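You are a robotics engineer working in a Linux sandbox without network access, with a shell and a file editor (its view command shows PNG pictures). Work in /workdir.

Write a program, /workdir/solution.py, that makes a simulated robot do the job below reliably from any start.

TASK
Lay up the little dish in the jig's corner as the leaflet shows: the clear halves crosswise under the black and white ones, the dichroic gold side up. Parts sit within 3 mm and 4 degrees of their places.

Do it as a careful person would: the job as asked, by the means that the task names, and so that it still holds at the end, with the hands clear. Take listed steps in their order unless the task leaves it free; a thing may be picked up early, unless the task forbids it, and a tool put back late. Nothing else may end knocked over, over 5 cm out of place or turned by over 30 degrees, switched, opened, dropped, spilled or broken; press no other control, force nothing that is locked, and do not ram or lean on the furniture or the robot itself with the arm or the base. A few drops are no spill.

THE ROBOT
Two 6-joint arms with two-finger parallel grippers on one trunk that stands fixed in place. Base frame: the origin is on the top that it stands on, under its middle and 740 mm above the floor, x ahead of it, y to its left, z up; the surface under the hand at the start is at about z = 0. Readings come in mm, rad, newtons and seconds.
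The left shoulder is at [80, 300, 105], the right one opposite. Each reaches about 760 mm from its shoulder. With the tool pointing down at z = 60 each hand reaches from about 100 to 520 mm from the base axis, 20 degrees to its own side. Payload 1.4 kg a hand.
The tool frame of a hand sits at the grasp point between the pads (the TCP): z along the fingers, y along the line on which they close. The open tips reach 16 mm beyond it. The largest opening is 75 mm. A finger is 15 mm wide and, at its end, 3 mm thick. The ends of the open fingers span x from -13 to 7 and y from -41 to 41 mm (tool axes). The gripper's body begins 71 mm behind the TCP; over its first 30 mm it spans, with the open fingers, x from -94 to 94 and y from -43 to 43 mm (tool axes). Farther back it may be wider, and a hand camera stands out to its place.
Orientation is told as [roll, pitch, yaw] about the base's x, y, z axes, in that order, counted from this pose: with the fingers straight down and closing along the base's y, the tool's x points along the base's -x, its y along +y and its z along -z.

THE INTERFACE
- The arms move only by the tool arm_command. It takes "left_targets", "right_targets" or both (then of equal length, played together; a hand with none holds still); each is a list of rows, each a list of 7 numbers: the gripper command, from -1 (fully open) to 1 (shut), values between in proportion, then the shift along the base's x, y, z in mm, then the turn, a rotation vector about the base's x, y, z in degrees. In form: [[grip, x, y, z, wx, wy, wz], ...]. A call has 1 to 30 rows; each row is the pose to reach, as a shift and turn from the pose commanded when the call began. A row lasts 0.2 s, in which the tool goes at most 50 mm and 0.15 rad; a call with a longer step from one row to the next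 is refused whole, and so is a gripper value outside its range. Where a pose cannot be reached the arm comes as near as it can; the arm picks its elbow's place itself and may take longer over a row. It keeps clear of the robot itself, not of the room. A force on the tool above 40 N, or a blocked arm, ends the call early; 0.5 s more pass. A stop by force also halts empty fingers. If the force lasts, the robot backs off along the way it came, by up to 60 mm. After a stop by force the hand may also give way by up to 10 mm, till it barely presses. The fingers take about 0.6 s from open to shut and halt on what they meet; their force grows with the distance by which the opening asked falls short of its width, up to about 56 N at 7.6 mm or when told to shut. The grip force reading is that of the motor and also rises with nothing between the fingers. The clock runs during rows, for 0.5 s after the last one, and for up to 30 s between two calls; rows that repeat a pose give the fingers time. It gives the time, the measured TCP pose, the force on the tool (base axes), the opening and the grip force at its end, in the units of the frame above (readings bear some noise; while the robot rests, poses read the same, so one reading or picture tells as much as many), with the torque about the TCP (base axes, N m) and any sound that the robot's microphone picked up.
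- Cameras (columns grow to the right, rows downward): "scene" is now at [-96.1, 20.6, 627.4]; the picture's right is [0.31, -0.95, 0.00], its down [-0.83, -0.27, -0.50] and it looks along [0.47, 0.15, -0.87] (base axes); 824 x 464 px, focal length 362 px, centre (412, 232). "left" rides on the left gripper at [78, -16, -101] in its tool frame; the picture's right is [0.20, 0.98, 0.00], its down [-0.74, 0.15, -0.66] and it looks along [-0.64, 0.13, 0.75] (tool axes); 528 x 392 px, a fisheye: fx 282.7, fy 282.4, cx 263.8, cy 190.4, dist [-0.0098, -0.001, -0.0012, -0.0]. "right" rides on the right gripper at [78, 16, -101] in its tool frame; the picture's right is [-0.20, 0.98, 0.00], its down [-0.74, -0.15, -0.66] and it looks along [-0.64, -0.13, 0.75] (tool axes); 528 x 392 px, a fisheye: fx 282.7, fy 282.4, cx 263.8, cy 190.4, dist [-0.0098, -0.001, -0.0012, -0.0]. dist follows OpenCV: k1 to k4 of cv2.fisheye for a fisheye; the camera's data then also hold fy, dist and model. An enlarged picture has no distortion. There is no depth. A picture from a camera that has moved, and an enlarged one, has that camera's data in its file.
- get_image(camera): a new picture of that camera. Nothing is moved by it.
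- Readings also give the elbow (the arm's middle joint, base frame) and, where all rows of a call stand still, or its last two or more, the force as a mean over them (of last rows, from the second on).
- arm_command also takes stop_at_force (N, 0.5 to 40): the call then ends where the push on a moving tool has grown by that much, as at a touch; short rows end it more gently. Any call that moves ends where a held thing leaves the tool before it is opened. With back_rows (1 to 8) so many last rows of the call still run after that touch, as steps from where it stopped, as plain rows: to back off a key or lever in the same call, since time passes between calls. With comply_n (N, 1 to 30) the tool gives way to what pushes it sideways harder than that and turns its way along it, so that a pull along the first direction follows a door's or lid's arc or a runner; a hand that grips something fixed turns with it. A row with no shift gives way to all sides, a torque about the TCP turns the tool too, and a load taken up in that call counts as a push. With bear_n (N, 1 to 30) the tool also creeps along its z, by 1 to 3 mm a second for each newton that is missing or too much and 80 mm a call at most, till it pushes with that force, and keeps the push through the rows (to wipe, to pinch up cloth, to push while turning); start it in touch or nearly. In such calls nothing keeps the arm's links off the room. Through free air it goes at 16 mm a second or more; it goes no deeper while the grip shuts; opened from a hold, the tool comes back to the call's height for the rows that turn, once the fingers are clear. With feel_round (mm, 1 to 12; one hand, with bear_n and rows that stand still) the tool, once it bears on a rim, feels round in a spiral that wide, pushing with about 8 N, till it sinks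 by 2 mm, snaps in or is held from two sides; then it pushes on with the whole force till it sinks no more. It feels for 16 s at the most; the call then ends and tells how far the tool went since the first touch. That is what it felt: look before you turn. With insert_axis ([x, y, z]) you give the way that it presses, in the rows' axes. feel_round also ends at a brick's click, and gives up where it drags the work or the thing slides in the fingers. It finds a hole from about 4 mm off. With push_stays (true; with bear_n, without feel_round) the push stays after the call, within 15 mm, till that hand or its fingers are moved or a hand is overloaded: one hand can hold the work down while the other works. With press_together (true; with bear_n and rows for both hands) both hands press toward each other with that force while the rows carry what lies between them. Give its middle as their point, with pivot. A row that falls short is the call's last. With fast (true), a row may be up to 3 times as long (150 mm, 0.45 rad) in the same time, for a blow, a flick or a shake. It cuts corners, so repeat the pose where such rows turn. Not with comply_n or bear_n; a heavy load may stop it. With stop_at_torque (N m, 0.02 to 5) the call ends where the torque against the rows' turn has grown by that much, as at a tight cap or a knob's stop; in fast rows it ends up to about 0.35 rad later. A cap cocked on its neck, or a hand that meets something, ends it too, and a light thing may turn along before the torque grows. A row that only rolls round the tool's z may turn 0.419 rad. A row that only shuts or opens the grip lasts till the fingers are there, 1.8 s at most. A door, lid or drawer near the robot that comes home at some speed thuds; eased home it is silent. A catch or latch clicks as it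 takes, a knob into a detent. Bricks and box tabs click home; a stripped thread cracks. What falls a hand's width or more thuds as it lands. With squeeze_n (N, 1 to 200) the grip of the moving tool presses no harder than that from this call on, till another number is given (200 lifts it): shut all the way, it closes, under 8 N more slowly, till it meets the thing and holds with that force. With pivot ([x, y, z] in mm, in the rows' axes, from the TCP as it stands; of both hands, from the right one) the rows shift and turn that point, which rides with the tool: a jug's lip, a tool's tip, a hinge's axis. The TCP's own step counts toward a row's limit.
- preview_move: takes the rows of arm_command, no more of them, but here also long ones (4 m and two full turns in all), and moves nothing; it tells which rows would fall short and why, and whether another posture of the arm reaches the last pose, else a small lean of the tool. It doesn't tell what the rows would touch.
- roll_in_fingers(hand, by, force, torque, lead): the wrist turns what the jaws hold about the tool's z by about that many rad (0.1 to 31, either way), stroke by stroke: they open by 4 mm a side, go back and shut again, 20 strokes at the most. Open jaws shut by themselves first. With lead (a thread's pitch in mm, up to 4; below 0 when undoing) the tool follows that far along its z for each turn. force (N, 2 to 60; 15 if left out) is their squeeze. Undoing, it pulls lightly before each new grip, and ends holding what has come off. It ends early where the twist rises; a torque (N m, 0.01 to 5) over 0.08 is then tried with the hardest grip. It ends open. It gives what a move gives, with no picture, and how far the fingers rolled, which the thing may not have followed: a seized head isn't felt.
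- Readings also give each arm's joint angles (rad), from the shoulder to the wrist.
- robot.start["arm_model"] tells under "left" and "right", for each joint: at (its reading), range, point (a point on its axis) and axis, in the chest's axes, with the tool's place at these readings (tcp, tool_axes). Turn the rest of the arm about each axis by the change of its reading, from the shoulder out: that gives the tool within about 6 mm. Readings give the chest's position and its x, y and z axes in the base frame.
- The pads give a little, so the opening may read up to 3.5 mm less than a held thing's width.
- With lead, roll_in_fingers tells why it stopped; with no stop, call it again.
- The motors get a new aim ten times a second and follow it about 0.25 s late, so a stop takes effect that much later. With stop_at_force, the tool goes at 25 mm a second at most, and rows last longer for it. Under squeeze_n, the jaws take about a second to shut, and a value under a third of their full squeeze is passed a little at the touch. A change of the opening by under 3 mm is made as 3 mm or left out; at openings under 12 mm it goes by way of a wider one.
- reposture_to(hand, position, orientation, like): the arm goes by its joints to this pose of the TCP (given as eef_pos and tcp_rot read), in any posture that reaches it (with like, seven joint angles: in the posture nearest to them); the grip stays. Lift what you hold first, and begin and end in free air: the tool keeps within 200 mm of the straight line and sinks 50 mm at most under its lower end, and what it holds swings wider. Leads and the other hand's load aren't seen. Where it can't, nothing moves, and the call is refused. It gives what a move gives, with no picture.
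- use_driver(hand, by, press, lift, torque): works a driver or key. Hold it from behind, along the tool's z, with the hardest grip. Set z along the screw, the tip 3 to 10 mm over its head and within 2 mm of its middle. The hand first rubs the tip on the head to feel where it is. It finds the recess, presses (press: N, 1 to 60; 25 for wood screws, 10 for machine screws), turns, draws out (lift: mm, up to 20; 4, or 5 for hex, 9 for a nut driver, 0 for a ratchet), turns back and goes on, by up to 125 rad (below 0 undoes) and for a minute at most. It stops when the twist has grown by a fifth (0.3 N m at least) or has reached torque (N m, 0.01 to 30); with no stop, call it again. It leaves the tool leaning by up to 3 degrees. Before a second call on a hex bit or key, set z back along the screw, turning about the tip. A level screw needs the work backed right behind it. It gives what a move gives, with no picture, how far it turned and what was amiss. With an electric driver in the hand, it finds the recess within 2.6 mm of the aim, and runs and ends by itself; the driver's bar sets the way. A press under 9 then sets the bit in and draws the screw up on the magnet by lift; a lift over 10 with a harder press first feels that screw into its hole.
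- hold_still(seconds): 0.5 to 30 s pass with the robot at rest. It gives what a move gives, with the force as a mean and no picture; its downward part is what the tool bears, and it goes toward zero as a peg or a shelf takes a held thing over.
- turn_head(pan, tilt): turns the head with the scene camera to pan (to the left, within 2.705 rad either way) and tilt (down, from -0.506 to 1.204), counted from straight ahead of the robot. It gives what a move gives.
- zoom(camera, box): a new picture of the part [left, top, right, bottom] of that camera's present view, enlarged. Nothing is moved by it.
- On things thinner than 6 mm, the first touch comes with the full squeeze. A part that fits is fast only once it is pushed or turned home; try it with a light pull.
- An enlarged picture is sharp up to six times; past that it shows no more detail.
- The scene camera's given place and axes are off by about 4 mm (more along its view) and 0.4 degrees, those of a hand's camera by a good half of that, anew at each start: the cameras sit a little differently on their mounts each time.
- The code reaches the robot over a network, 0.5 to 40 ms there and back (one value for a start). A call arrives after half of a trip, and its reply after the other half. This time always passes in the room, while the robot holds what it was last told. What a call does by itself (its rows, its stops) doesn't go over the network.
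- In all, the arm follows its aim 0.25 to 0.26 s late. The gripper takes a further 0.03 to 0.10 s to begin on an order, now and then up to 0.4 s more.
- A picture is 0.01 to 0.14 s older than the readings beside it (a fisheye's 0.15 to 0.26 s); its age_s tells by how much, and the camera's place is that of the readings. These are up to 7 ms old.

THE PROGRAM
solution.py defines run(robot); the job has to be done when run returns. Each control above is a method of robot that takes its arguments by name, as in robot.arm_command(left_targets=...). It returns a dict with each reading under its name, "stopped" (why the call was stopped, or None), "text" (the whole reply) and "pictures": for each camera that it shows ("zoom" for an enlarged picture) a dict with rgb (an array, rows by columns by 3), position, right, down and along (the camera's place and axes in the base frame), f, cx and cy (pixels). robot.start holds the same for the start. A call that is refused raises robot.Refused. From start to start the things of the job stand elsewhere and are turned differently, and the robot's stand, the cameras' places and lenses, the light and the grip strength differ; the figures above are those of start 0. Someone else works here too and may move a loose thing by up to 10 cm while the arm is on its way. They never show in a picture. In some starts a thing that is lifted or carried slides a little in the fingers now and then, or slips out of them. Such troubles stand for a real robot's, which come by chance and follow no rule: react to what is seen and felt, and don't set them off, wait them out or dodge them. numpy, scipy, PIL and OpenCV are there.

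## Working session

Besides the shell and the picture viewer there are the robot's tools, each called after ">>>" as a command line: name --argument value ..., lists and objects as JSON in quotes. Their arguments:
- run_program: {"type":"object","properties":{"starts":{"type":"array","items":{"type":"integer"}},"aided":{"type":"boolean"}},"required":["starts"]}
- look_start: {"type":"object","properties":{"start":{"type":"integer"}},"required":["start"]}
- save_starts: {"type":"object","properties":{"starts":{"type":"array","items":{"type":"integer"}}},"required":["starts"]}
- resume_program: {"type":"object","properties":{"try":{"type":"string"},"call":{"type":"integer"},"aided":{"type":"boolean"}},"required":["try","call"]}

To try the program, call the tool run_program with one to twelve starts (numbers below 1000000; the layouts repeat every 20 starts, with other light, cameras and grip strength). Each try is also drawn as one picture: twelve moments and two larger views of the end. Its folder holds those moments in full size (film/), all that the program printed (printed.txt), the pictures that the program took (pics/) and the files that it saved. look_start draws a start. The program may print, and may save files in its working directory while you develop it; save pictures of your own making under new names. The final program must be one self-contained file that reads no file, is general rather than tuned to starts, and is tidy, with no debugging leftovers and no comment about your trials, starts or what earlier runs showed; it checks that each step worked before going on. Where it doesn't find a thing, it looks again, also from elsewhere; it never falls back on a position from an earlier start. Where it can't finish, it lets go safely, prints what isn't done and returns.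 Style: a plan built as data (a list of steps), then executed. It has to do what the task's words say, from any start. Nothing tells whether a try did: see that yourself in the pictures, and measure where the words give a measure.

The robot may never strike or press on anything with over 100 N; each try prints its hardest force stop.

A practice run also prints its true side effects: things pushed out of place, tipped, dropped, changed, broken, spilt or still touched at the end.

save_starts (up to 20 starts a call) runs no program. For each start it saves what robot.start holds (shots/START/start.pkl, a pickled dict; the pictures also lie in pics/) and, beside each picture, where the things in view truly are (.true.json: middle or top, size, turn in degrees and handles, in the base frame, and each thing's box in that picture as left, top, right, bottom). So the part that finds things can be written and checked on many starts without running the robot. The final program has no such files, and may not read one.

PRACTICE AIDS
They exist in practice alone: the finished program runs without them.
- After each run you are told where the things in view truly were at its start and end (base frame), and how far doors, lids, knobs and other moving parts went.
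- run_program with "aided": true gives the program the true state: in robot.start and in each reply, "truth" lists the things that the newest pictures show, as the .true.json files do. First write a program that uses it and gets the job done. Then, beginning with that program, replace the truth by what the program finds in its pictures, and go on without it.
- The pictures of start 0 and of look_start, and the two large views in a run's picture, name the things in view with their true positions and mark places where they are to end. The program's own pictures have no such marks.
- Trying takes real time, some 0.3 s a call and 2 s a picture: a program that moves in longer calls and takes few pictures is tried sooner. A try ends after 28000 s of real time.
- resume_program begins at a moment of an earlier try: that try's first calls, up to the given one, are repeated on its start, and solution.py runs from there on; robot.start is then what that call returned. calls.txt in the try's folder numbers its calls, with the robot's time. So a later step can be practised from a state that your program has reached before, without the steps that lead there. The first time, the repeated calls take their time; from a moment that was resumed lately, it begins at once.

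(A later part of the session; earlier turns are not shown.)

View /workdir/dev/a.png

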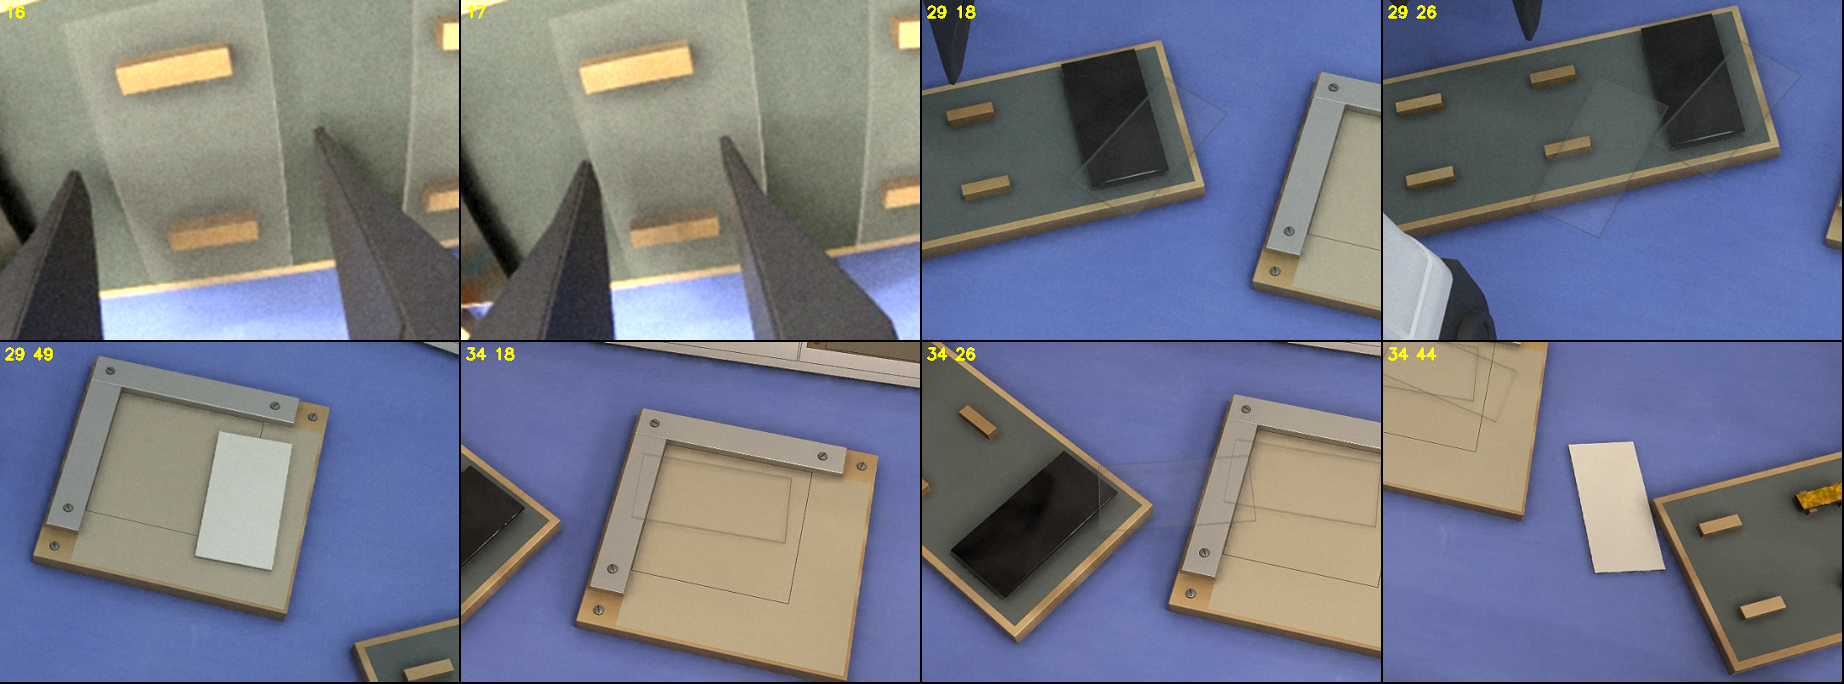

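```bash
cd /workdir && ls -la . src dev runs && cat build.py && cat src/00_head.py src/10_geometry.py
```

```text
.:
total 76
drwxr-xr-x  8 agent agent  4096 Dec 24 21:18 .
drwxr-xr-x 22 root  root   4096 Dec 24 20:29 ..
-rw-r--r--  1 agent agent   483 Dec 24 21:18 build.py
drwxr-xr-x  2 agent agent  4096 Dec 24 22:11 dev
drwxr-xr-x  2 agent agent  4096 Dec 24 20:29 pics
drwxr-xr-x 23 agent agent  4096 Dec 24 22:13 runs
drwxr-xr-x 22 agent agent  4096 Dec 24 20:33 shots
-rw-r--r--  1 agent agent 37411 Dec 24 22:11 solution.py
drwxr-xr-x  2 agent agent  4096 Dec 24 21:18 src
drwxr-xr-x  3 agent agent  4096 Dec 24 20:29 start0

dev:
total 253024
drwxr-xr-x 2 agent agent      4096 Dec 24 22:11 .
drwxr-xr-x 8 agent agent      4096 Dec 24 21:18 ..
-rw-r--r-- 1 agent agent    105320 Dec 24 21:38 D.npy
-rw-r--r-- 1 agent agent      4648 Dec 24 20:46 T5.pkl
-rw-r--r-- 1 agent agent 241803994 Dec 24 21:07 VS.pkl
-rw-r--r-- 1 agent agent   1780745 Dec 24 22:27 a.png
-rw-r--r-- 1 agent agent   3140870 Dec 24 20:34 all0.png
-rw-r--r-- 1 agent agent   3297209 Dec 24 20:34 all1.png
-rw-r--r-- 1 agent agent   2995268 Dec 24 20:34 all2.png
-rw-r--r-- 1 agent agent   1168719 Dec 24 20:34 all3.png
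-rw-r--r-- 1 agent agent   2227635 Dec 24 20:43 b.png
-rw-r--r-- 1 agent agent       732 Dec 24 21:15 core.py
-rw-r--r-- 1 agent agent      1130 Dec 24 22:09 data.py
-rw-r--r-- 1 agent agent      1792 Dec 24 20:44 geo.py
-rw-r--r-- 1 agent agent      1247 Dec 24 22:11 hook.py
-rw-r--r-- 1 agent agent    184055 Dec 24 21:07 ident.pkl
-rw-r--r-- 1 agent agent      8411 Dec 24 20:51 layouts.pkl
-rw-r--r-- 1 agent agent      1637 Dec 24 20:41 lib0.py
-rw-r--r-- 1 agent agent       506 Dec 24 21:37 p.py
-rw-r--r-- 1 agent agent   1165870 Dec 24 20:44 s_off.png
-rw-r--r-- 1 agent agent   1069647 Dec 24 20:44 s_sheet.png
-rw-r--r-- 1 agent agent       453 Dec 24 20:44 t1.py
-rw-r--r-- 1 agent agent      1004 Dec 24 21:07 t10.py
-rw-r--r-- 1 agent agent       973 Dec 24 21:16 t11.py
-rw-r--r-- 1 agent agent      1285 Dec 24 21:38 t12.py
-rw-r--r-- 1 agent agent       666 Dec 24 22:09 t13.py
-rw-r--r-- 1 agent agent      1576 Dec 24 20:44 t2.py
-rw-r--r-- 1 agent agent      2408 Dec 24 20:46 t3.py
-rw-r--r-- 1 agent agent      2361 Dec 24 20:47 t4.py
-rw-r--r-- 1 agent agent      2400 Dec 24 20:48 t5.py
-rw-r--r-- 1 agent agent      1081 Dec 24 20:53 t6.py
-rw-r--r-- 1 agent agent      3333 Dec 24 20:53 t7.py
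-rw-r--r-- 1 agent agent      3655 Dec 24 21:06 t8.py
-rw-r--r-- 1 agent agent      2105 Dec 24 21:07 t9.py
-rw-r--r-- 1 agent agent       744 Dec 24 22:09 tl.py
-rw-r--r-- 1 agent agent      4096 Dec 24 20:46 trk.py
-rw-r--r-- 1 agent agent       140 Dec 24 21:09 v1.py
-rw-r--r-- 1 agent agent      4651 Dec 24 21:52 x1.py
-rw-r--r-- 1 agent agent      1347 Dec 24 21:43 x2.py
-rw-r--r-- 1 agent agent      5162 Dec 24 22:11 x3.py

runs:
total 92
drwxr-xr-x 23 agent agent 4096 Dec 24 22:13 .
drwxr-xr-x  8 agent agent 4096 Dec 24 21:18 ..
drwxr-xr-x  4 agent agent 4096 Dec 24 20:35 002_start15
drwxr-xr-x  3 agent agent 4096 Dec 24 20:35 003_start15
drwxr-xr-x  4 agent agent 4096 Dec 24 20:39 004_start15
drwxr-xr-x  4 agent agent 4096 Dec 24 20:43 005_start15
drwxr-xr-x  4 agent agent 4096 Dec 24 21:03 006_start15
drwxr-xr-x  4 agent agent 4096 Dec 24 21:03 006_start2
drwxr-xr-x  4 agent agent 4096 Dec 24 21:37 007_start15
drwxr-xr-x  4 agent agent 4096 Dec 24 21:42 008_start15
drwxr-xr-x  4 agent agent 4096 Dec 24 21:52 009_start15
drwxr-xr-x  4 agent agent 4096 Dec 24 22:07 010_start1
drwxr-xr-x  4 agent agent 4096 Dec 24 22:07 010_start12
drwxr-xr-x  4 agent agent 4096 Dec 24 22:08 010_start18
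drwxr-xr-x  4 agent agent 4096 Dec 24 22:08 010_start2
drwxr-xr-x  4 agent agent 4096 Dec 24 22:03 010_start5
drwxr-xr-x  4 agent agent 4096 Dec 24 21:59 010_start7
drwxr-xr-x  4 agent agent 4096 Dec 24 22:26 011_start22
drwxr-xr-x  4 agent agent 4096 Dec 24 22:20 011_start26
drwxr-xr-x  4 agent agent 4096 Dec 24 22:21 011_start29
drwxr-xr-x  4 agent agent 4096 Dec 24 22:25 011_start33
drwxr-xr-x  4 agent agent 4096 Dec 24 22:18 011_start34
drwxr-xr-x  4 agent agent 4096 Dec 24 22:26 011_start35

src:
total 56
drwxr-xr-x 2 agent agent 4096 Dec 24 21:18 .
drwxr-xr-x 8 agent agent 4096 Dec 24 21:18 ..
-rw-r--r-- 1 agent agent  401 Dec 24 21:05 00_head.py
-rw-r--r-- 1 agent agent 8380 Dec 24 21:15 10_geometry.py
-rw-r--r-- 1 agent agent 5829 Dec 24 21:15 20_fixtures.py
-rw-r--r-- 1 agent agent 4733 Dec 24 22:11 25_survey.py
-rw-r--r-- 1 agent agent 3045 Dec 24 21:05 30_kinematics.py
-rw-r--r-- 1 agent agent 8614 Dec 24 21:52 40_arm.py
import glob,sys
mode=sys.argv[1] if len(sys.argv)>1 else 'dev'
s=''.join(open(f).read().rstrip('\n')+'\n\n\n' for f in sorted(glob.glob('/workdir/src/[0-7]*.py'))).rstrip('\n')+'\n'
if mode=='final': s=''.join(l for l in s.splitlines(True) if not l.rstrip().endswith('#DEV'))
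else: s+='\n'+(open(mode).read() if mode!='dev' else '')+'\n'+open('/workdir/dev/hook.py').read()
compile(s,'solution.py','exec');open('/workdir/solution.py','w').write(s);print(len(s.splitlines()),'lines')
"""Lays up the little glass dish in the jig's corner.

The head camera finds the jig and the two rests. The arms' readings are only rough, so near the work each
hand matches the jig's or a rest's edges in its own camera and steers its fingertips by that.
"""
from dataclasses import dataclass
from itertools import product

import cv2
import numpy as np
from scipy.spatial.transform import Rotation


# ---------------------------------------------------------------- geometry (mm; 4 x 4 poses)

def pose(rotation=np.eye(3), position=(0, 0, 0)):
    T = np.eye(4)
    T[:3, :3], T[:3, 3] = rotation, position
    return T


def turn(vector):
    """Rotation matrix of a rotation vector (rad)."""
    return cv2.Rodrigues(np.asarray(vector, float))[0]


def turn_vector(rotation):
    return Rotation.from_matrix(rotation).as_rotvec()


def flat(x, y, yaw=0.0, z=0.0):
    """A level pose; yaw in degrees."""
    return pose(turn([0, 0, np.radians(yaw)]), (x, y, z))


def yaw_of(T):
    return np.degrees(np.arctan2(T[1, 0], T[0, 0]))


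def wrap(angle, period=360.0):
    return (angle + period / 2) % period - period / 2


def inverse(T):
    return pose(T[:3, :3].T, -T[:3, :3].T @ T[:3, 3])


def carry(T, points):
    return np.asarray(points, float) @ T[:3, :3].T + T[:3, 3]


def nudge(v):
    """The pose of a small shift (v[:3], mm) and turn (v[3:], degrees)."""
    return pose(turn(np.radians(v[3:])), v[:3])


def gap(goal, T):
    """Shift (mm) and turn (degrees) from T to goal, in the axes that both are given in."""
    return np.r_[goal[:3, 3] - T[:3, 3], np.degrees(turn_vector(goal[:3, :3] @ T[:3, :3].T))]


def moved(T, step):
    """T shifted and turned about its own origin; the reverse of gap."""
    return pose(turn(np.radians(step[3:])) @ T[:3, :3], T[:3, 3] + step[:3])


def raised(T, height):
    return pose(T[:3, :3], T[:3, 3] + [0, 0, height])


def norm(v):
    return np.linalg.norm(v, axis=-1)


def box_corners(xs, ys, zs):
    return np.array([(x, y, z) for x in xs for y in ys for z in zs], float)


def spread(*deviations):
    return np.diag(np.square(np.hstack(deviations), dtype=float))


def robust_fit(residuals, prior, scale, start=None, rounds=5):
    """Gauss-Newton with Cauchy weights; prior is the unknowns' covariance about zero.

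    Returns the unknowns, the residuals and the unknowns' covariance."""
    x, pull = np.zeros(len(prior)) if start is None else start, np.linalg.inv(prior)
    for _ in range(rounds):
        r = residuals(x)
        J = np.column_stack([(residuals(x + 0.01 * e) - r) / 0.01 for e in np.eye(len(x))])
        w = 0.1 / (scale ** 2 + r ** 2)
        covariance = np.linalg.inv(J.T @ (J * w[:, None]) + pull)
        x = x - covariance @ (J.T @ (w * r) + pull @ x)
    return x, residuals(x), covariance


# ---------------------------------------------------------------- pictures

def blueness(rgb):
    return (rgb[..., 2] - (rgb[..., 0] + rgb[..., 1]) / 2) / (rgb.sum(-1) + 30)


def ramp(value, low, high):
    return np.clip((value - low) / (high - low), 0, 1)


def blur(image, sigma):
    return cv2.GaussianBlur(image, (0, 0), sigma)


class View:
    """A picture with its lens, its camera's pose and a mask of what isn't hidden."""

    def __init__(self, picture):
        self.rgb = picture["rgb"].astype(np.float32)
        self.focal = np.array([picture["f"], picture.get("fy", picture["f"])])
        self.centre = np.array([picture["cx"], picture["cy"]])
        self.fisheye = picture["dist"] if picture.get("model") == "fisheye" else None
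        u, _, vt = np.linalg.svd(np.column_stack([picture[k] for k in ("right", "down", "along")]))
        self.pose = pose(u @ vt, picture["position"])
        self.free = np.ones(self.rgb.shape[:2], np.uint8)
        if self.fisheye is not None:
            v, u = np.indices(self.free.shape)
            self.free[np.hypot(u - self.centre[0], v - self.centre[1]) > 0.98 * self.focal[0]] = 0

    def _stretch(self, angle):
        return 1 + sum(k * angle ** (2 * i + 2) for i, k in enumerate(self.fisheye))

    def pixels(self, points, camera=None):
        p = carry(inverse(self.pose if camera is None else camera), points)
        if self.fisheye is None:
            xy = p[..., :2] / np.maximum(p[..., 2:], 1e-3)
        else:
            r = np.hypot(p[..., 0], p[..., 1]) + 1e-9
            angle = np.minimum(np.arctan2(r, p[..., 2]), 1.5)
            xy = p[..., :2] * (angle * self._stretch(angle) / r)[..., None]
        return xy * self.focal + self.centre

    def rays(self, pixels, camera=None):
        xy = (np.asarray(pixels, float) - self.centre) / self.focal
        r = norm(xy) + 1e-9
        angle = np.arctan(r) if self.fisheye is None else r
        if self.fisheye is not None:
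            for _ in range(3):
                angle = r / self._stretch(np.minimum(angle, 1.5))
        d = np.concatenate([xy * (np.sin(angle) / r)[..., None], np.cos(angle)[..., None]], -1)
        return d @ (self.pose if camera is None else camera)[:3, :3].T

    def hide(self, corners, margin):
        """Masks the picture of a convex body, with a margin in pixels."""
        i, j = np.triu_indices(len(corners), 1)
        points = np.vstack([corners[i] + t * (corners[j] - corners[i]) for t in (0, 0.25, 0.5, 0.75, 1)])
        hull = cv2.convexHull(np.clip(self.pixels(points), -5000, 5000).round().astype(np.int32))
        cv2.fillConvexPoly(self.free, hull, 0)
        cv2.polylines(self.free, [hull], True, 0, 2 * margin + 1)

    def shows(self, pixels, border=3):
        h, w = self.free.shape
        inside = (pixels >= border).all(-1) & (pixels < [w - 1 - border, h - 1 - border]).all(-1)
        u, v = np.clip(pixels[..., 0], 0, w - 1), np.clip(pixels[..., 1], 0, h - 1)
        return inside & (self.free[v.round().astype(int), u.round().astype(int)] > 0)

    def top_view(self, frame, half, grain):
        """The x-y plane of frame, to half (x, y) about its origin: colours and mask, [row y, column x]."""
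        x, y = np.meshgrid(*(np.arange(-int(h / grain), int(h / grain) + 1) * grain for h in half))
        px = self.pixels(carry(frame, np.stack([x, y, 0 * x], -1)))
        per_cell = grain * self.focal[0] / norm(frame[:3, 3] - self.pose[:3, 3])
        source = blur(self.rgb, 0.4 * per_cell) if per_cell > 1.3 else self.rgb
        maps = np.clip(px, -10, 10000).astype(np.float32)
        return cv2.remap(source, maps[..., 0], maps[..., 1], cv2.INTER_LINEAR), self.shows(px, 1)


def profiles(image, pixels, normals, offsets):
    """The image's values along each normal, averaged a little across it."""
    across = normals[:, ::-1] * [1, -1]
    total = 0
    for side in (-1.5, 0, 1.5):
        q = (pixels + side * across)[:, None] + offsets[None, :, None] * normals[:, None]
        q = q.astype(np.float32)
        total = total + cv2.remap(image, q[..., 0], q[..., 1], cv2.INTER_LINEAR, borderMode=cv2.BORDER_REPLICATE)
    return total / 3


def find_edges(image, pixels, normals, reach, least, lines=False):
    """Near each pixel, the steepest rise along its normal (or the darkest line), and whether it is over least."""
    offsets = np.arange(-reach - 1.5, reach + 1.51, 0.5)
    v, offsets = profiles(image, pixels, normals, offsets), offsets[3:-3]
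    strength = (v[:, 6:] + v[:, :-6]) / 2 - v[:, 3:-3] if lines else v[:, 5:-1] - v[:, 1:-5]
    k = np.clip((strength * np.exp(-0.5 * (offsets / reach) ** 2)).argmax(1), 1, len(offsets) - 2)
    rows = np.arange(len(k))
    a, b, c = (strength[rows, k + d] for d in (-1, 0, 1))
    offset = offsets[k] + 0.5 * np.clip(0.5 * (a - c) / np.minimum(a - 2 * b + c, -1e-6), -1, 1)
    ok = (b > least) & (b >= a) & (b >= c)
    if lines:
        ok &= np.abs(v[rows, k + 6] - v[rows, k]) < 1.5 * b
    return pixels + offset[:, None] * normals, ok


def edge_normals(view, edge, camera=None):
    """Pixels of an edge's points (rows of place and direction), with unit normals to their right."""
    px = view.pixels(edge[:, :3], camera)
    t = view.pixels(edge[:, :3] + 0.5 * edge[:, 3:], camera) - px
    return px, (t / (norm(t)[:, None] + 1e-9))[:, ::-1] * [-1, 1]



def outline(view, corners, camera=None, spacing=2.5):
    """Points on the outline of a convex body's picture, with their outward normals in the picture."""
    px = view.pixels(corners, camera)
    ring = cv2.convexHull(px.astype(np.float32), returnPoints=False).ravel()
    edge = []
    for a, b in zip(corners[ring], corners[np.roll(ring, -1)]):
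        n = max(1, int(norm(b - a) / spacing))
        edge += [(*(a + (b - a) * (k + 0.5) / n), *((b - a) / norm(b - a))) for k in range(n)]
    edge = np.array(edge)
    at, normals = edge_normals(view, edge, camera)
    return edge[:, :3], normals * np.sign(((at - px.mean(0)) * normals).sum(1))[:, None]
```

```bash
cd /workdir && cat src/20_fixtures.py src/25_survey.py
```

```text
# ---------------------------------------------------------------- the jig and the rests

# Red less blue of each stuff, roughly: it tells which way an edge between two of them rises.
TABLE, WOOD, PAPER, METAL, MAT = -70, 75, 45, 0, 1
PAPER_TOP, FENCE_TOP, MAT_TOP, RIB_TOP = 12.0, 17.4, 12.0, 19.0
REST_BOXES = [((-135, -62, 0.5), (135, 62, MAT_TOP - 0.2), WOOD), ((-130, -57, MAT_TOP - 0.2), (130, 57, MAT_TOP), MAT)]
# The jig's origin is the fence's inner corner; x runs along one fence, -y along the other.
JIG_BOXES = [((-24.6, -142.5, 0.5), (142.5, 24.6, PAPER_TOP - 0.2), WOOD),
             ((0, -140, PAPER_TOP - 0.2), (140, 0, PAPER_TOP), PAPER),
             ((-21.7, 0, PAPER_TOP - 0.2), (120.5, 21.7, FENCE_TOP), METAL),
             ((-21.7, -120.5, PAPER_TOP - 0.2), (0, 0, FENCE_TOP), METAL)]
JIG_LINES = [((100.8, 0), (100.8, -100.8)), ((0, -100.8), (100.8, -100.8))]
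JIG_SCREWS = [(-10.6, 10.6, 17.9), (105.5, 10.6, 17.9), (-10.6, -105.5, 17.9), (132.5, 12.7, 12.3), (-12.7, -132.5, 12.3)]
SCREW_RADIUS = 2.9


def along(a, b, z, spacing=3.0):
    """Points on a level line, each followed by the line's direction."""
    a, b = np.array(a, float), np.array(b, float)
    n = max(2, int(norm(b - a) / spacing))
    return [(*(a + (b - a) * (k + 0.5) / n), z, *((b - a) / norm(b - a)), 0) for k in range(n)]


def around(centre, radius, n):
    """Points on a level circle, each followed by the circle's direction."""
    angles = np.arange(n) * 2 * np.pi / n
    return [(*(centre + radius * np.array([c, s, 0])), -s, c, 0) for c, s in zip(np.cos(angles), np.sin(angles))]


def round_rectangle(low, high, z, spacing=3.0):
    ring = [low[:2], (high[0], low[1]), high[:2], (low[0], high[1]), low[:2]]
    return [p for a, b in zip(ring, ring[1:]) for p in along(a, b, z, spacing)]


JIG_MARKS = ([p for a, b in JIG_LINES for p in along(a, b, PAPER_TOP)]
             + [p for screw in JIG_SCREWS for p in around(screw, SCREW_RADIUS, 12)])


class Fixture:
    """The jig or a rest: boxes whose edges are matched to a picture."""

    def __init__(self, name, boxes, where, marks=()):
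        self.name, self.pose = name, where
        self.low, self.high, self.stuff = (np.array(v, float) for v in zip(*boxes))
        self.edges = np.array([p for low, high in zip(self.low, self.high)
                               for z in (high[2], low[2])[:1 if high[2] - low[2] < 1 else 2]
                               for p in round_rectangle(low, high, z)])
        self.marks = np.reshape(marks, (-1, 6))

    @property
    def centre(self):
        return carry(self.pose, (self.low[0] + self.high[0]) / 2)

    def distance(self, point):
        """How far a point is outside the outline, seen from above; negative inside."""
        p = carry(inverse(self.pose), point)[..., :2]
        return np.maximum(self.low[0, :2] - p, p - self.high[0, :2]).max(-1)

    def _cast(self, origin, rays):
        rays = np.where(np.abs(rays) < 1e-9, 1e-9, rays)[:, None]
        a, b = (self.low - origin) / rays, (self.high - origin) / rays
        enter, leave = np.minimum(a, b).max(-1), np.maximum(a, b).min(-1)
        depth = np.where((enter <= leave) & (enter > 0), enter, np.inf)
        return np.where(np.isfinite(depth.min(1)), self.stuff[depth.argmin(1)], TABLE), depth.min(1)

    def _edges(self, view, camera, outline_only):
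        """The edge points that a camera at this pose (in the fixture's frame) should see."""
        px, normals = edge_normals(view, self.edges, camera)
        keep = view.shows(px, 4)
        points, px, normals = self.edges[keep, :3], px[keep], normals[keep]
        eye = camera[:3, 3]
        far_a, a, b, far_b = (self._cast(eye, view.rays(px + k * normals, camera))[0] for k in (-2.5, -0.2, 0.2, 2.5))
        reach, step = norm(points - eye), b - a
        keep = (self._cast(eye, (points - eye) / reach[:, None])[1] > reach - 0.3) & (np.abs(step) > 25)
        keep &= np.maximum(np.abs(far_a - a), np.abs(far_b - b)) <= 0.3 * np.abs(step)
        if outline_only:
            keep &= (a == TABLE) | (b == TABLE)
        return points[keep], px[keep], normals[keep] * np.sign(step[keep])[:, None], np.abs(step[keep])

    def match(self, view, camera_at, prior, reaches, slack=0.8):
        """Fits the unknowns of camera_at(unknowns), the camera's pose in the fixture's frame.

        Returns them, their covariance and how many of the expected edge points agree (count, share)."""
        warmth = blur(view.rgb[..., 0] - view.rgb[..., 2], 0.7)
        lightness = blur(view.rgb.mean(2), 0.5)
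        off_table = -300 * ramp(blueness(blur(view.rgb, 1)), 0.04, 0.12).astype(np.float32)
        x = np.zeros(len(prior))
        for reach in reaches:
            coarse = reach > 5
            points, px, normals, step = self._edges(view, camera_at(x), coarse)
            if len(points) < 12:
                return x, prior, 0, 0.0
            found, ok = find_edges(off_table if coarse else warmth, px, normals, reach, step * (0.45 if coarse else 0.1))
            points, found, normals, expected = points[ok], found[ok], normals[ok], len(px)
            if len(self.marks) and not coarse:
                px, across = edge_normals(view, self.marks, camera_at(x))
                dark, ok = find_edges(lightness, px, across, reach, 3, lines=True)
                ok &= view.shows(px)
                points, found, normals = (np.vstack([a, b[ok]]) for a, b in
                                          ((points, self.marks[:, :3]), (found, dark), (normals, across)))
                expected += ok.sum()
            x, misses, covariance = robust_fit(
                lambda v: ((view.pixels(points, camera_at(v)) - found) * normals).sum(1), prior, reach / 8, x)
        count = int((np.abs(misses) < slack).sum())
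        return x, covariance, count, count / expected


# ---------------------------------------------------------------- finding them with the head camera

TABLE_MIDDLE, TABLE_HALF, SURVEY_GRAIN = flat(300, 0, z=11), (260, 800), 2.0


def stuff_maps(rgb, seen):
    """How much each cell of a top view looks like table, wood, mat and paper."""
    blue = blueness(rgb)
    table, warm = ramp(blue, 0.04, 0.1) * seen, ramp(-blue, 0.035, 0.075) * seen
    level = rgb.sum(2) / np.median(rgb[table > 0.9].sum(1))
    return table, warm, (1 - table) * (1 - warm) * seen * ramp(-level, -0.95, -0.8), (1 - table) * seen * ramp(level, 0.95, 1.15)


def grid(half, grain, yaw):
    """The coordinates of a square kernel's cells in axes turned by yaw."""
    x, y = np.meshgrid(*[np.arange(-int(half / grain), int(half / grain) + 1) * grain] * 2)
    c, s = np.cos(np.radians(yaw)), np.sin(np.radians(yaw))
    return c * x + s * y, c * y - s * x


def mean_over(mask):
    return (mask / mask.sum()).astype(np.float32)


def correlate(image, kernel):
    return cv2.filter2D(image.astype(np.float32), -1, kernel.astype(np.float32), borderType=cv2.BORDER_CONSTANT)


def jig_score(maps, yaw):
    table, warm, _, light = maps
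    x, y = grid(135, SURVEY_GRAIN, yaw)
    d = np.maximum(abs(x), abs(y)) - 83.5
    board, paper, fence = mean_over(d < -1), mean_over((d < 0) & (x > -57) & (y < 57)), mean_over((d < 0) & ((x < -60) | (y > 60)))
    return (correlate(table, mean_over((d > 3) & (d < 12)) - 2 * board) + correlate(warm, 0.5 * paper - 0.3 * fence)
            + correlate(light, 0.5 * board))


def rest_score(maps, yaw):
    table, warm, dark, _ = maps
    x, y = grid(165, SURVEY_GRAIN, yaw)
    d = np.maximum(abs(x) - 135, abs(y) - 62)
    board = mean_over(d < -1)
    return (correlate(table, mean_over((d > 3) & (d < 12)) - 2 * board) + correlate(warm, mean_over((d < 0) & (d > -5)) - 0.5 * board)
            + correlate(dark, 0.5 * mean_over(d < -6)))


def peaks(scores, yaws, frame, grain, apart, count):
    """The best poses in a stack of score maps (one a yaw, centred on frame), with their scores."""
    best, found = scores.max(0), []
    for _ in range(count):
        row, column = np.unravel_index(best.argmax(), best.shape)
        x, y = (np.array([column, row]) - np.array(best.shape[::-1]) // 2) * grain
        found.append((frame @ flat(x, y, yaws[scores[:, row, column].argmax()]), best[row, column]))
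        cv2.circle(best, (int(column), int(row)), int(apart / grain), -99, -1)
    return found


def guess_fixtures(view):
    """Likely jigs and rests in a picture of the whole table, the best first."""
    maps = stuff_maps(*view.top_view(TABLE_MIDDLE, TABLE_HALF, SURVEY_GRAIN))
    ground, guesses = raised(TABLE_MIDDLE, -TABLE_MIDDLE[2, 3]), []
    for name, boxes, marks, score, yaws, count in (("jig", JIG_BOXES, JIG_MARKS, jig_score, range(0, 360, 5), 2),
                                                   ("rest", REST_BOXES, (), rest_score, range(0, 180, 4), 4)):
        scores = np.array([score(maps, yaw) for yaw in yaws])
        middle = flat(*np.add(*boxes[0][:2])[:2] / 2)
        guesses += [Fixture(name, boxes, where @ inverse(middle), marks)
                    for where, value in peaks(scores, yaws, ground, SURVEY_GRAIN, 110, count) if value > 0.7]
    return guesses


def zoom_on(robot, view, points):
    """An enlarged picture of the part of the head camera's view that holds these points."""
    px, size = view.pixels(points), np.array(view.free.shape[::-1])
    half = size / 2 * np.clip((np.ptp(px, axis=0) / size).max(), 1 / 6, 1)
    centre = np.clip((px.min(0) + px.max(0)) / 2, half, size - half)
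    return View(robot.zoom(camera="scene", box=[int(v) for v in (*(centre - half), *(centre + half))])["pictures"]["zoom"])


def find_fixtures(robot):
    """The jigs and rests in the head camera's view whose edges bear a closer look."""
    view, found = View(robot.get_image(camera="scene")["pictures"]["scene"]), []
    for guess in guess_fixtures(view):
        alike = sum(other.name == guess.name for other in found)
        if alike == (1 if guess.name == "jig" else 2) or not all(40 < f.distance(guess.centre) < 700 for f in found):
            continue
        close = zoom_on(robot, view, carry(guess.pose, box_corners(*zip(guess.low[0] - 25, guess.high[0] + 25))))
        x, _, count, share = guess.match(close, lambda v: inverse(guess.pose @ flat(*v)) @ close.pose,
                                         spread(8, 8, 4), (16, 8, 5, 4, 3), slack=1.6)
        guess.pose = guess.pose @ flat(*x)
        note("fixture", name=guess.name, at=guess.centre[:2], yaw=yaw_of(guess.pose), x=x, count=count, share=share)  #DEV
        if count > 80 and share > 0.2:
            found.append(guess)
    return found
```

```bash
cd /workdir && cat src/30_kinematics.py src/40_arm.py
```

```text
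# ---------------------------------------------------------------- an arm's joints

TIP = pose(position=(1, 0, 16))  # the middle between the fingertips, in the tool frame
TOOL_DOWN = np.diag([-1.0, 1.0, -1.0])
JOINTS = [0, 1, 3, 4, 5, 6]  # the readings that belong to real joints


def tip_reading(reply, side):
    rotation = Rotation.from_euler("xyz", reply[side + "_tcp_rot"]).as_matrix() @ TOOL_DOWN
    return pose(rotation, reply[side + "_eef_pos"]) @ TIP


class Linkage:
    """Forward and inverse kinematics of the fingertips, from the arm's model."""

    def __init__(self, start, side):
        model = start["arm_model"][side]
        chest = pose(np.array(start["chest axes"]).T, start["chest position"])
        self.home, self.limits = np.array(model["at"])[JOINTS], np.array(model["range"])[JOINTS]
        self.points = carry(chest, np.array(model["point"])[JOINTS])
        axes = np.array(model["axis"])[JOINTS] @ chest[:3, :3].T
        self.axes = axes / norm(axes)[:, None]
        self.tip = tip_reading(start, side)
        self.base = self.points[0] * [1, 1, 0]
        self.span = norm(self.points[2] - self.points[1]) + norm(self.points[3] - self.points[2])

    def forward(self, q):
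        """The tips' pose, the Jacobian (mm and degrees a radian) and the joints' places."""
        T, axes, points = np.eye(4), [], []
        for axis, point, angle in zip(self.axes, self.points, q - self.home):
            axes.append(T[:3, :3] @ axis)
            points.append(carry(T, point))
            R = turn(axis * angle)
            T = T @ pose(R, point - R @ point)
        T, axes, points = T @ self.tip, np.array(axes), np.array(points)
        return T, np.hstack([np.cross(axes, T[:3, 3] - points), np.degrees(axes)]).T, points

    def solve(self, goal, seed=None):
        """Joint angles for a pose of the tips (limits aside), or None."""
        if seed is None:
            seed = self.home.copy()
            out = goal[:3, 3] - self.base
            bearing = np.arctan2(out[1], out[0])
            roll = np.radians(wrap(yaw_of(goal) + 180 - np.degrees(bearing)))
            seed[[0, 5]] = bearing * np.sign(self.axes[0, 2]), roll * np.sign(self.axes[5, 2])
        q, weights = np.array(seed, float), np.array([1, 1, 1, 4, 4, 4])
        for _ in range(25):
            T, J, _ = self.forward(q)
            miss, J = gap(goal, T) * weights, J * weights[:, None]
            if norm(miss) < 0.02:
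                return q
            step = np.linalg.solve(J.T @ J + 20 * np.eye(6), J.T @ miss)
            q = q + step * min(1, 0.4 / np.abs(step).max())
        return None

    def room(self, goal):
        """How far (rad) the posture for a pose stays from the joints' limits and from a straight arm."""
        q = self.solve(goal)
        if q is None:
            return -1.0
        points = self.forward(q)[2]
        bend = 2 * np.arccos(min(1.0, norm(points[3] - points[1]) / self.span))
        return min((q - self.limits[:, 0]).min(), (self.limits[:, 1] - q).min(), (bend - 0.3) / 2)


# ---------------------------------------------------------------- an arm, steered by its own camera

FRICTION = np.radians([0.05, 0.14, 0.08, 0.06, 0.07, 0.06])  # how far each joint's aim is made to lead it
FINGER = [(0, (-5.3, 5.6), 2.8), (-18, (-21.2, 6.4), 5.4), (-71, (-71, 8), 24)]  # sections: z, x span, thickness
PAD_OVERHANG = 1.6  # the fingers touch this much before their seen ends do
PALM = box_corners((-95, 11), (-65, 65), (-82, -126))
LOST = spread([15] * 3, [4] * 3)  # the doubt about a pose that only the readings tell
TRAVEL_HEIGHT = 52.0


class Trouble(Exception):
    """A step didn't work."""


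def finger(opening, side, sections):
    return np.vstack([box_corners(xs, (side * opening / 2, side * (opening / 2 + thickness)), (z - PAD_OVERHANG,))
                      for z, xs, thickness in sections])


def pointing_down(x, y, z, yaw):
    """Fingertips at a place; at yaw 0 they close along y and the camera is on the robot's side."""
    return flat(x, y, yaw, z) @ pose(TOOL_DOWN)


class Arm:
    """Poses are those of the fingertips in the base frame: the readings, corrected by the last picture."""

    def __init__(self, robot, side):
        self.robot, self.side, self.linkage = robot, side, Linkage(robot.start, side)
        self.reply, self.joints, self.grip = robot.start, self.linkage.home, -1.0
        self.lead, self.bias, self.doubt = np.zeros(6), np.zeros(6), LOST
        self.mount = inverse(self.linkage.tip) @ View(robot.start["pictures"][side]).pose
        self.mount_known, self.landmark, self.parked = False, None, False

    @property
    def pose(self):
        return self.linkage.forward(self.joints + self.bias)[0]

    @property
    def opening(self):
        return self.reply[self.side + "_opening"]

    def _command(self, rows, **options):
        rows = [[float(v) for v in (self.grip, *row)] for row in rows]
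        self.reply = self.robot.arm_command(**{self.side + "_targets": rows}, **options)
        joints = self.linkage.solve(tip_reading(self.reply, self.side), np.array(self.reply[self.side + "_joint angles"])[JOINTS])
        note("move", side=self.side, last=np.array(rows[-1]), n=len(rows), stopped=self.reply["stopped"], reply=self.reply)  #DEV
        self.joints = self.joints if joints is None else joints

    def follow(self, path):
        """Plays poses as rows, each joint's aim leading by its friction. Returns whether nothing stopped it."""
        def aim(q, lead):
            return self.linkage.forward(q - self.bias + lead)[0] @ inverse(TIP)

        start, q, lead, rows = self.pose, self.joints + self.bias, self.lead, []
        origin = aim(q, lead)
        for goal in path:
            following = self.linkage.solve(goal, q)
            if following is None:
                raise Trouble("out of reach")
            lead = np.where(np.abs(following - q) > 7e-4, FRICTION * np.sign(following - q), lead)
            q = following
            rows.append(gap(aim(q, lead), origin))
        self._command(rows + rows[-1:])
        self.lead, way = lead, gap(self.pose, start)
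        way = norm(way[:3]) + 2 * norm(way[3:])
        self.doubt = self.doubt + spread([0.8 + 0.025 * way] * 3, [0.15 + 0.005 * way] * 3)
        return not self.reply["stopped"]

    def _line(self, goal, stride):
        """Poses on a straight line to goal that keeps off the arm's base, the wrist turning as its joints can."""
        start, q = self.pose, self.joints + self.bias
        end = self.linkage.solve(goal)
        if end is None:
            raise Trouble("out of reach")
        n = int(np.ceil(max(norm(goal[:3, 3] - start[:3, 3]) / stride, np.abs(end - q).sum() / 0.16,
                            norm(gap(goal, start)[3:]) / 6, 0.5)))
        path = []
        for t in np.arange(1, n + 1) / n:
            T = self.linkage.forward(q + t * (end - q))[0]
            out = start[:3, 3] + t * (goal[:3, 3] - start[:3, 3]) - self.linkage.base
            out[:2] *= max(1, min(190, norm((T[:3, 3] - self.linkage.base)[:2])) / norm(out[:2]))
            path.append(pose(T[:3, :3], self.linkage.base + out))
        return path

    def go(self, goal, within=1.0, tries=3, stride=20.0):
        """Moves straight to goal, then corrects by the readings. Returns whether nothing stopped it."""
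        self.parked = False
        for k in range(tries):
            miss = gap(goal, self.pose)
            if k and norm(miss[:3]) < within and norm(miss[3:]) < 0.7 * within:
                break
            path = self._line(goal, stride)
            while len(path) > 24:
                if not self.follow(path[:20]):
                    return False
                path = self._line(goal, stride)
            if not self.follow(path):
                return False
        return True

    def rise(self, height):
        if self.pose[2, 3] < height - 4:
            self.go(raised(self.pose, height - self.pose[2, 3]), tries=1, stride=12)

    def travel(self, goal, within=2.0):
        """Goes to goal by way of a safe height."""
        height = max(TRAVEL_HEIGHT, min(self.pose[2, 3], goal[2, 3]))
        self.rise(height)
        return self.go(raised(goal, max(0, height - goal[2, 3])), within)

    def park(self):
        if not self.parked:
            outward = np.sign(self.linkage.base[1])
            self.rise(100)
            self.go(pointing_down(*(self.linkage.base[:2] + (215, 45 * outward)), 125, 0), 8, stride=30)
            self.parked = True

    def set_grip(self, opening, **options):
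        self.grip = float(np.clip(1 - opening / 37.5, -1, 1))
        self._command(np.zeros((3, 6)), **options)

    def picture(self):
        """The hand camera's view, with the hand masked."""
        view = View(self.robot.get_image(camera=self.side)["pictures"][self.side])
        if not self.mount_known and self.opening > 70:
            self._find_mount(view)
        tips = self.pose
        view.pose = tips @ self.mount
        for side in (-1, 1):
            for sections in (FINGER[:2], FINGER[1:]):
                view.hide(carry(tips, finger(self.opening, side, sections)), 4)
        view.hide(carry(tips, PALM), 4)
        return view

    def _find_mount(self, view):
        """Measures where the camera really sits, from the outline of the open fingers."""
        image, shift = blur(view.rgb[..., 2], 0.6), np.zeros(3)
        for reach in (16, 10, 5, 3, 2):
            sides = [outline(view, finger(self.opening, side, FINGER[:2]) + shift, self.mount, 1.2) for side in (-1, 1)]
            points, normals = (np.vstack(v) for v in zip(*sides))
            points, keep = points - shift, points[:, 2] - shift[2] > FINGER[1][0]
            found, ok = find_edges(image, view.pixels(points + shift, self.mount), normals, reach, 10)
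            ok &= keep
            shift, misses, _ = robust_fit(lambda v: ((view.pixels(points + v, self.mount) - found) * normals).sum(1)[ok],
                                          spread(4, 4, 4), reach / 8, shift)
        share = (np.abs(misses) < 0.6).sum() / keep.sum()
        note("mount", side=self.side, shift=shift, share=share)  #DEV
        if share > 0.6:
            self.mount, self.mount_known = pose(position=-shift) @ self.mount, True

    def look(self, fixture, cover=()):
        """Takes a picture and corrects the arm's pose by the fixture's edges; cover holds bodies to ignore."""
        view, tips = self.picture(), self.pose
        clear = view.free.copy()
        for corners in cover:
            view.hide(corners, 5)
        if fixture is not self.landmark:
            self.doubt = self.doubt + LOST
        near = np.trace(self.doubt[:3, :3]) < 40
        attempts = [(self.doubt, (14, 8, 4, 3, 3))] * int(near) + [(self.doubt + near * LOST, (40, 30, 20, 12, 6, 4, 3, 3))]
        for prior, reaches in attempts:
            step, doubt, count, share = fixture.match(
                view, lambda v: inverse(fixture.pose) @ moved(tips, v) @ self.mount, prior, reaches)
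            q = self.linkage.solve(moved(tips, step), self.joints + self.bias)
            note("look", side=self.side, name=fixture.name, step=step, sd=np.sqrt(np.diag(doubt)), count=count, share=share, tips=moved(tips, step), mount=self.mount, fixture=fixture.pose, opening=self.opening, cover=cover)  #DEV
            if count > 50 and share > 0.3 and q is not None:
                self.bias, self.doubt, self.landmark = q - self.joints, doubt, fixture
                view.pose, view.free = self.pose @ self.mount, clear
                return view
        raise Trouble(f"the {self.side} hand can't make out the {fixture.name}")
```

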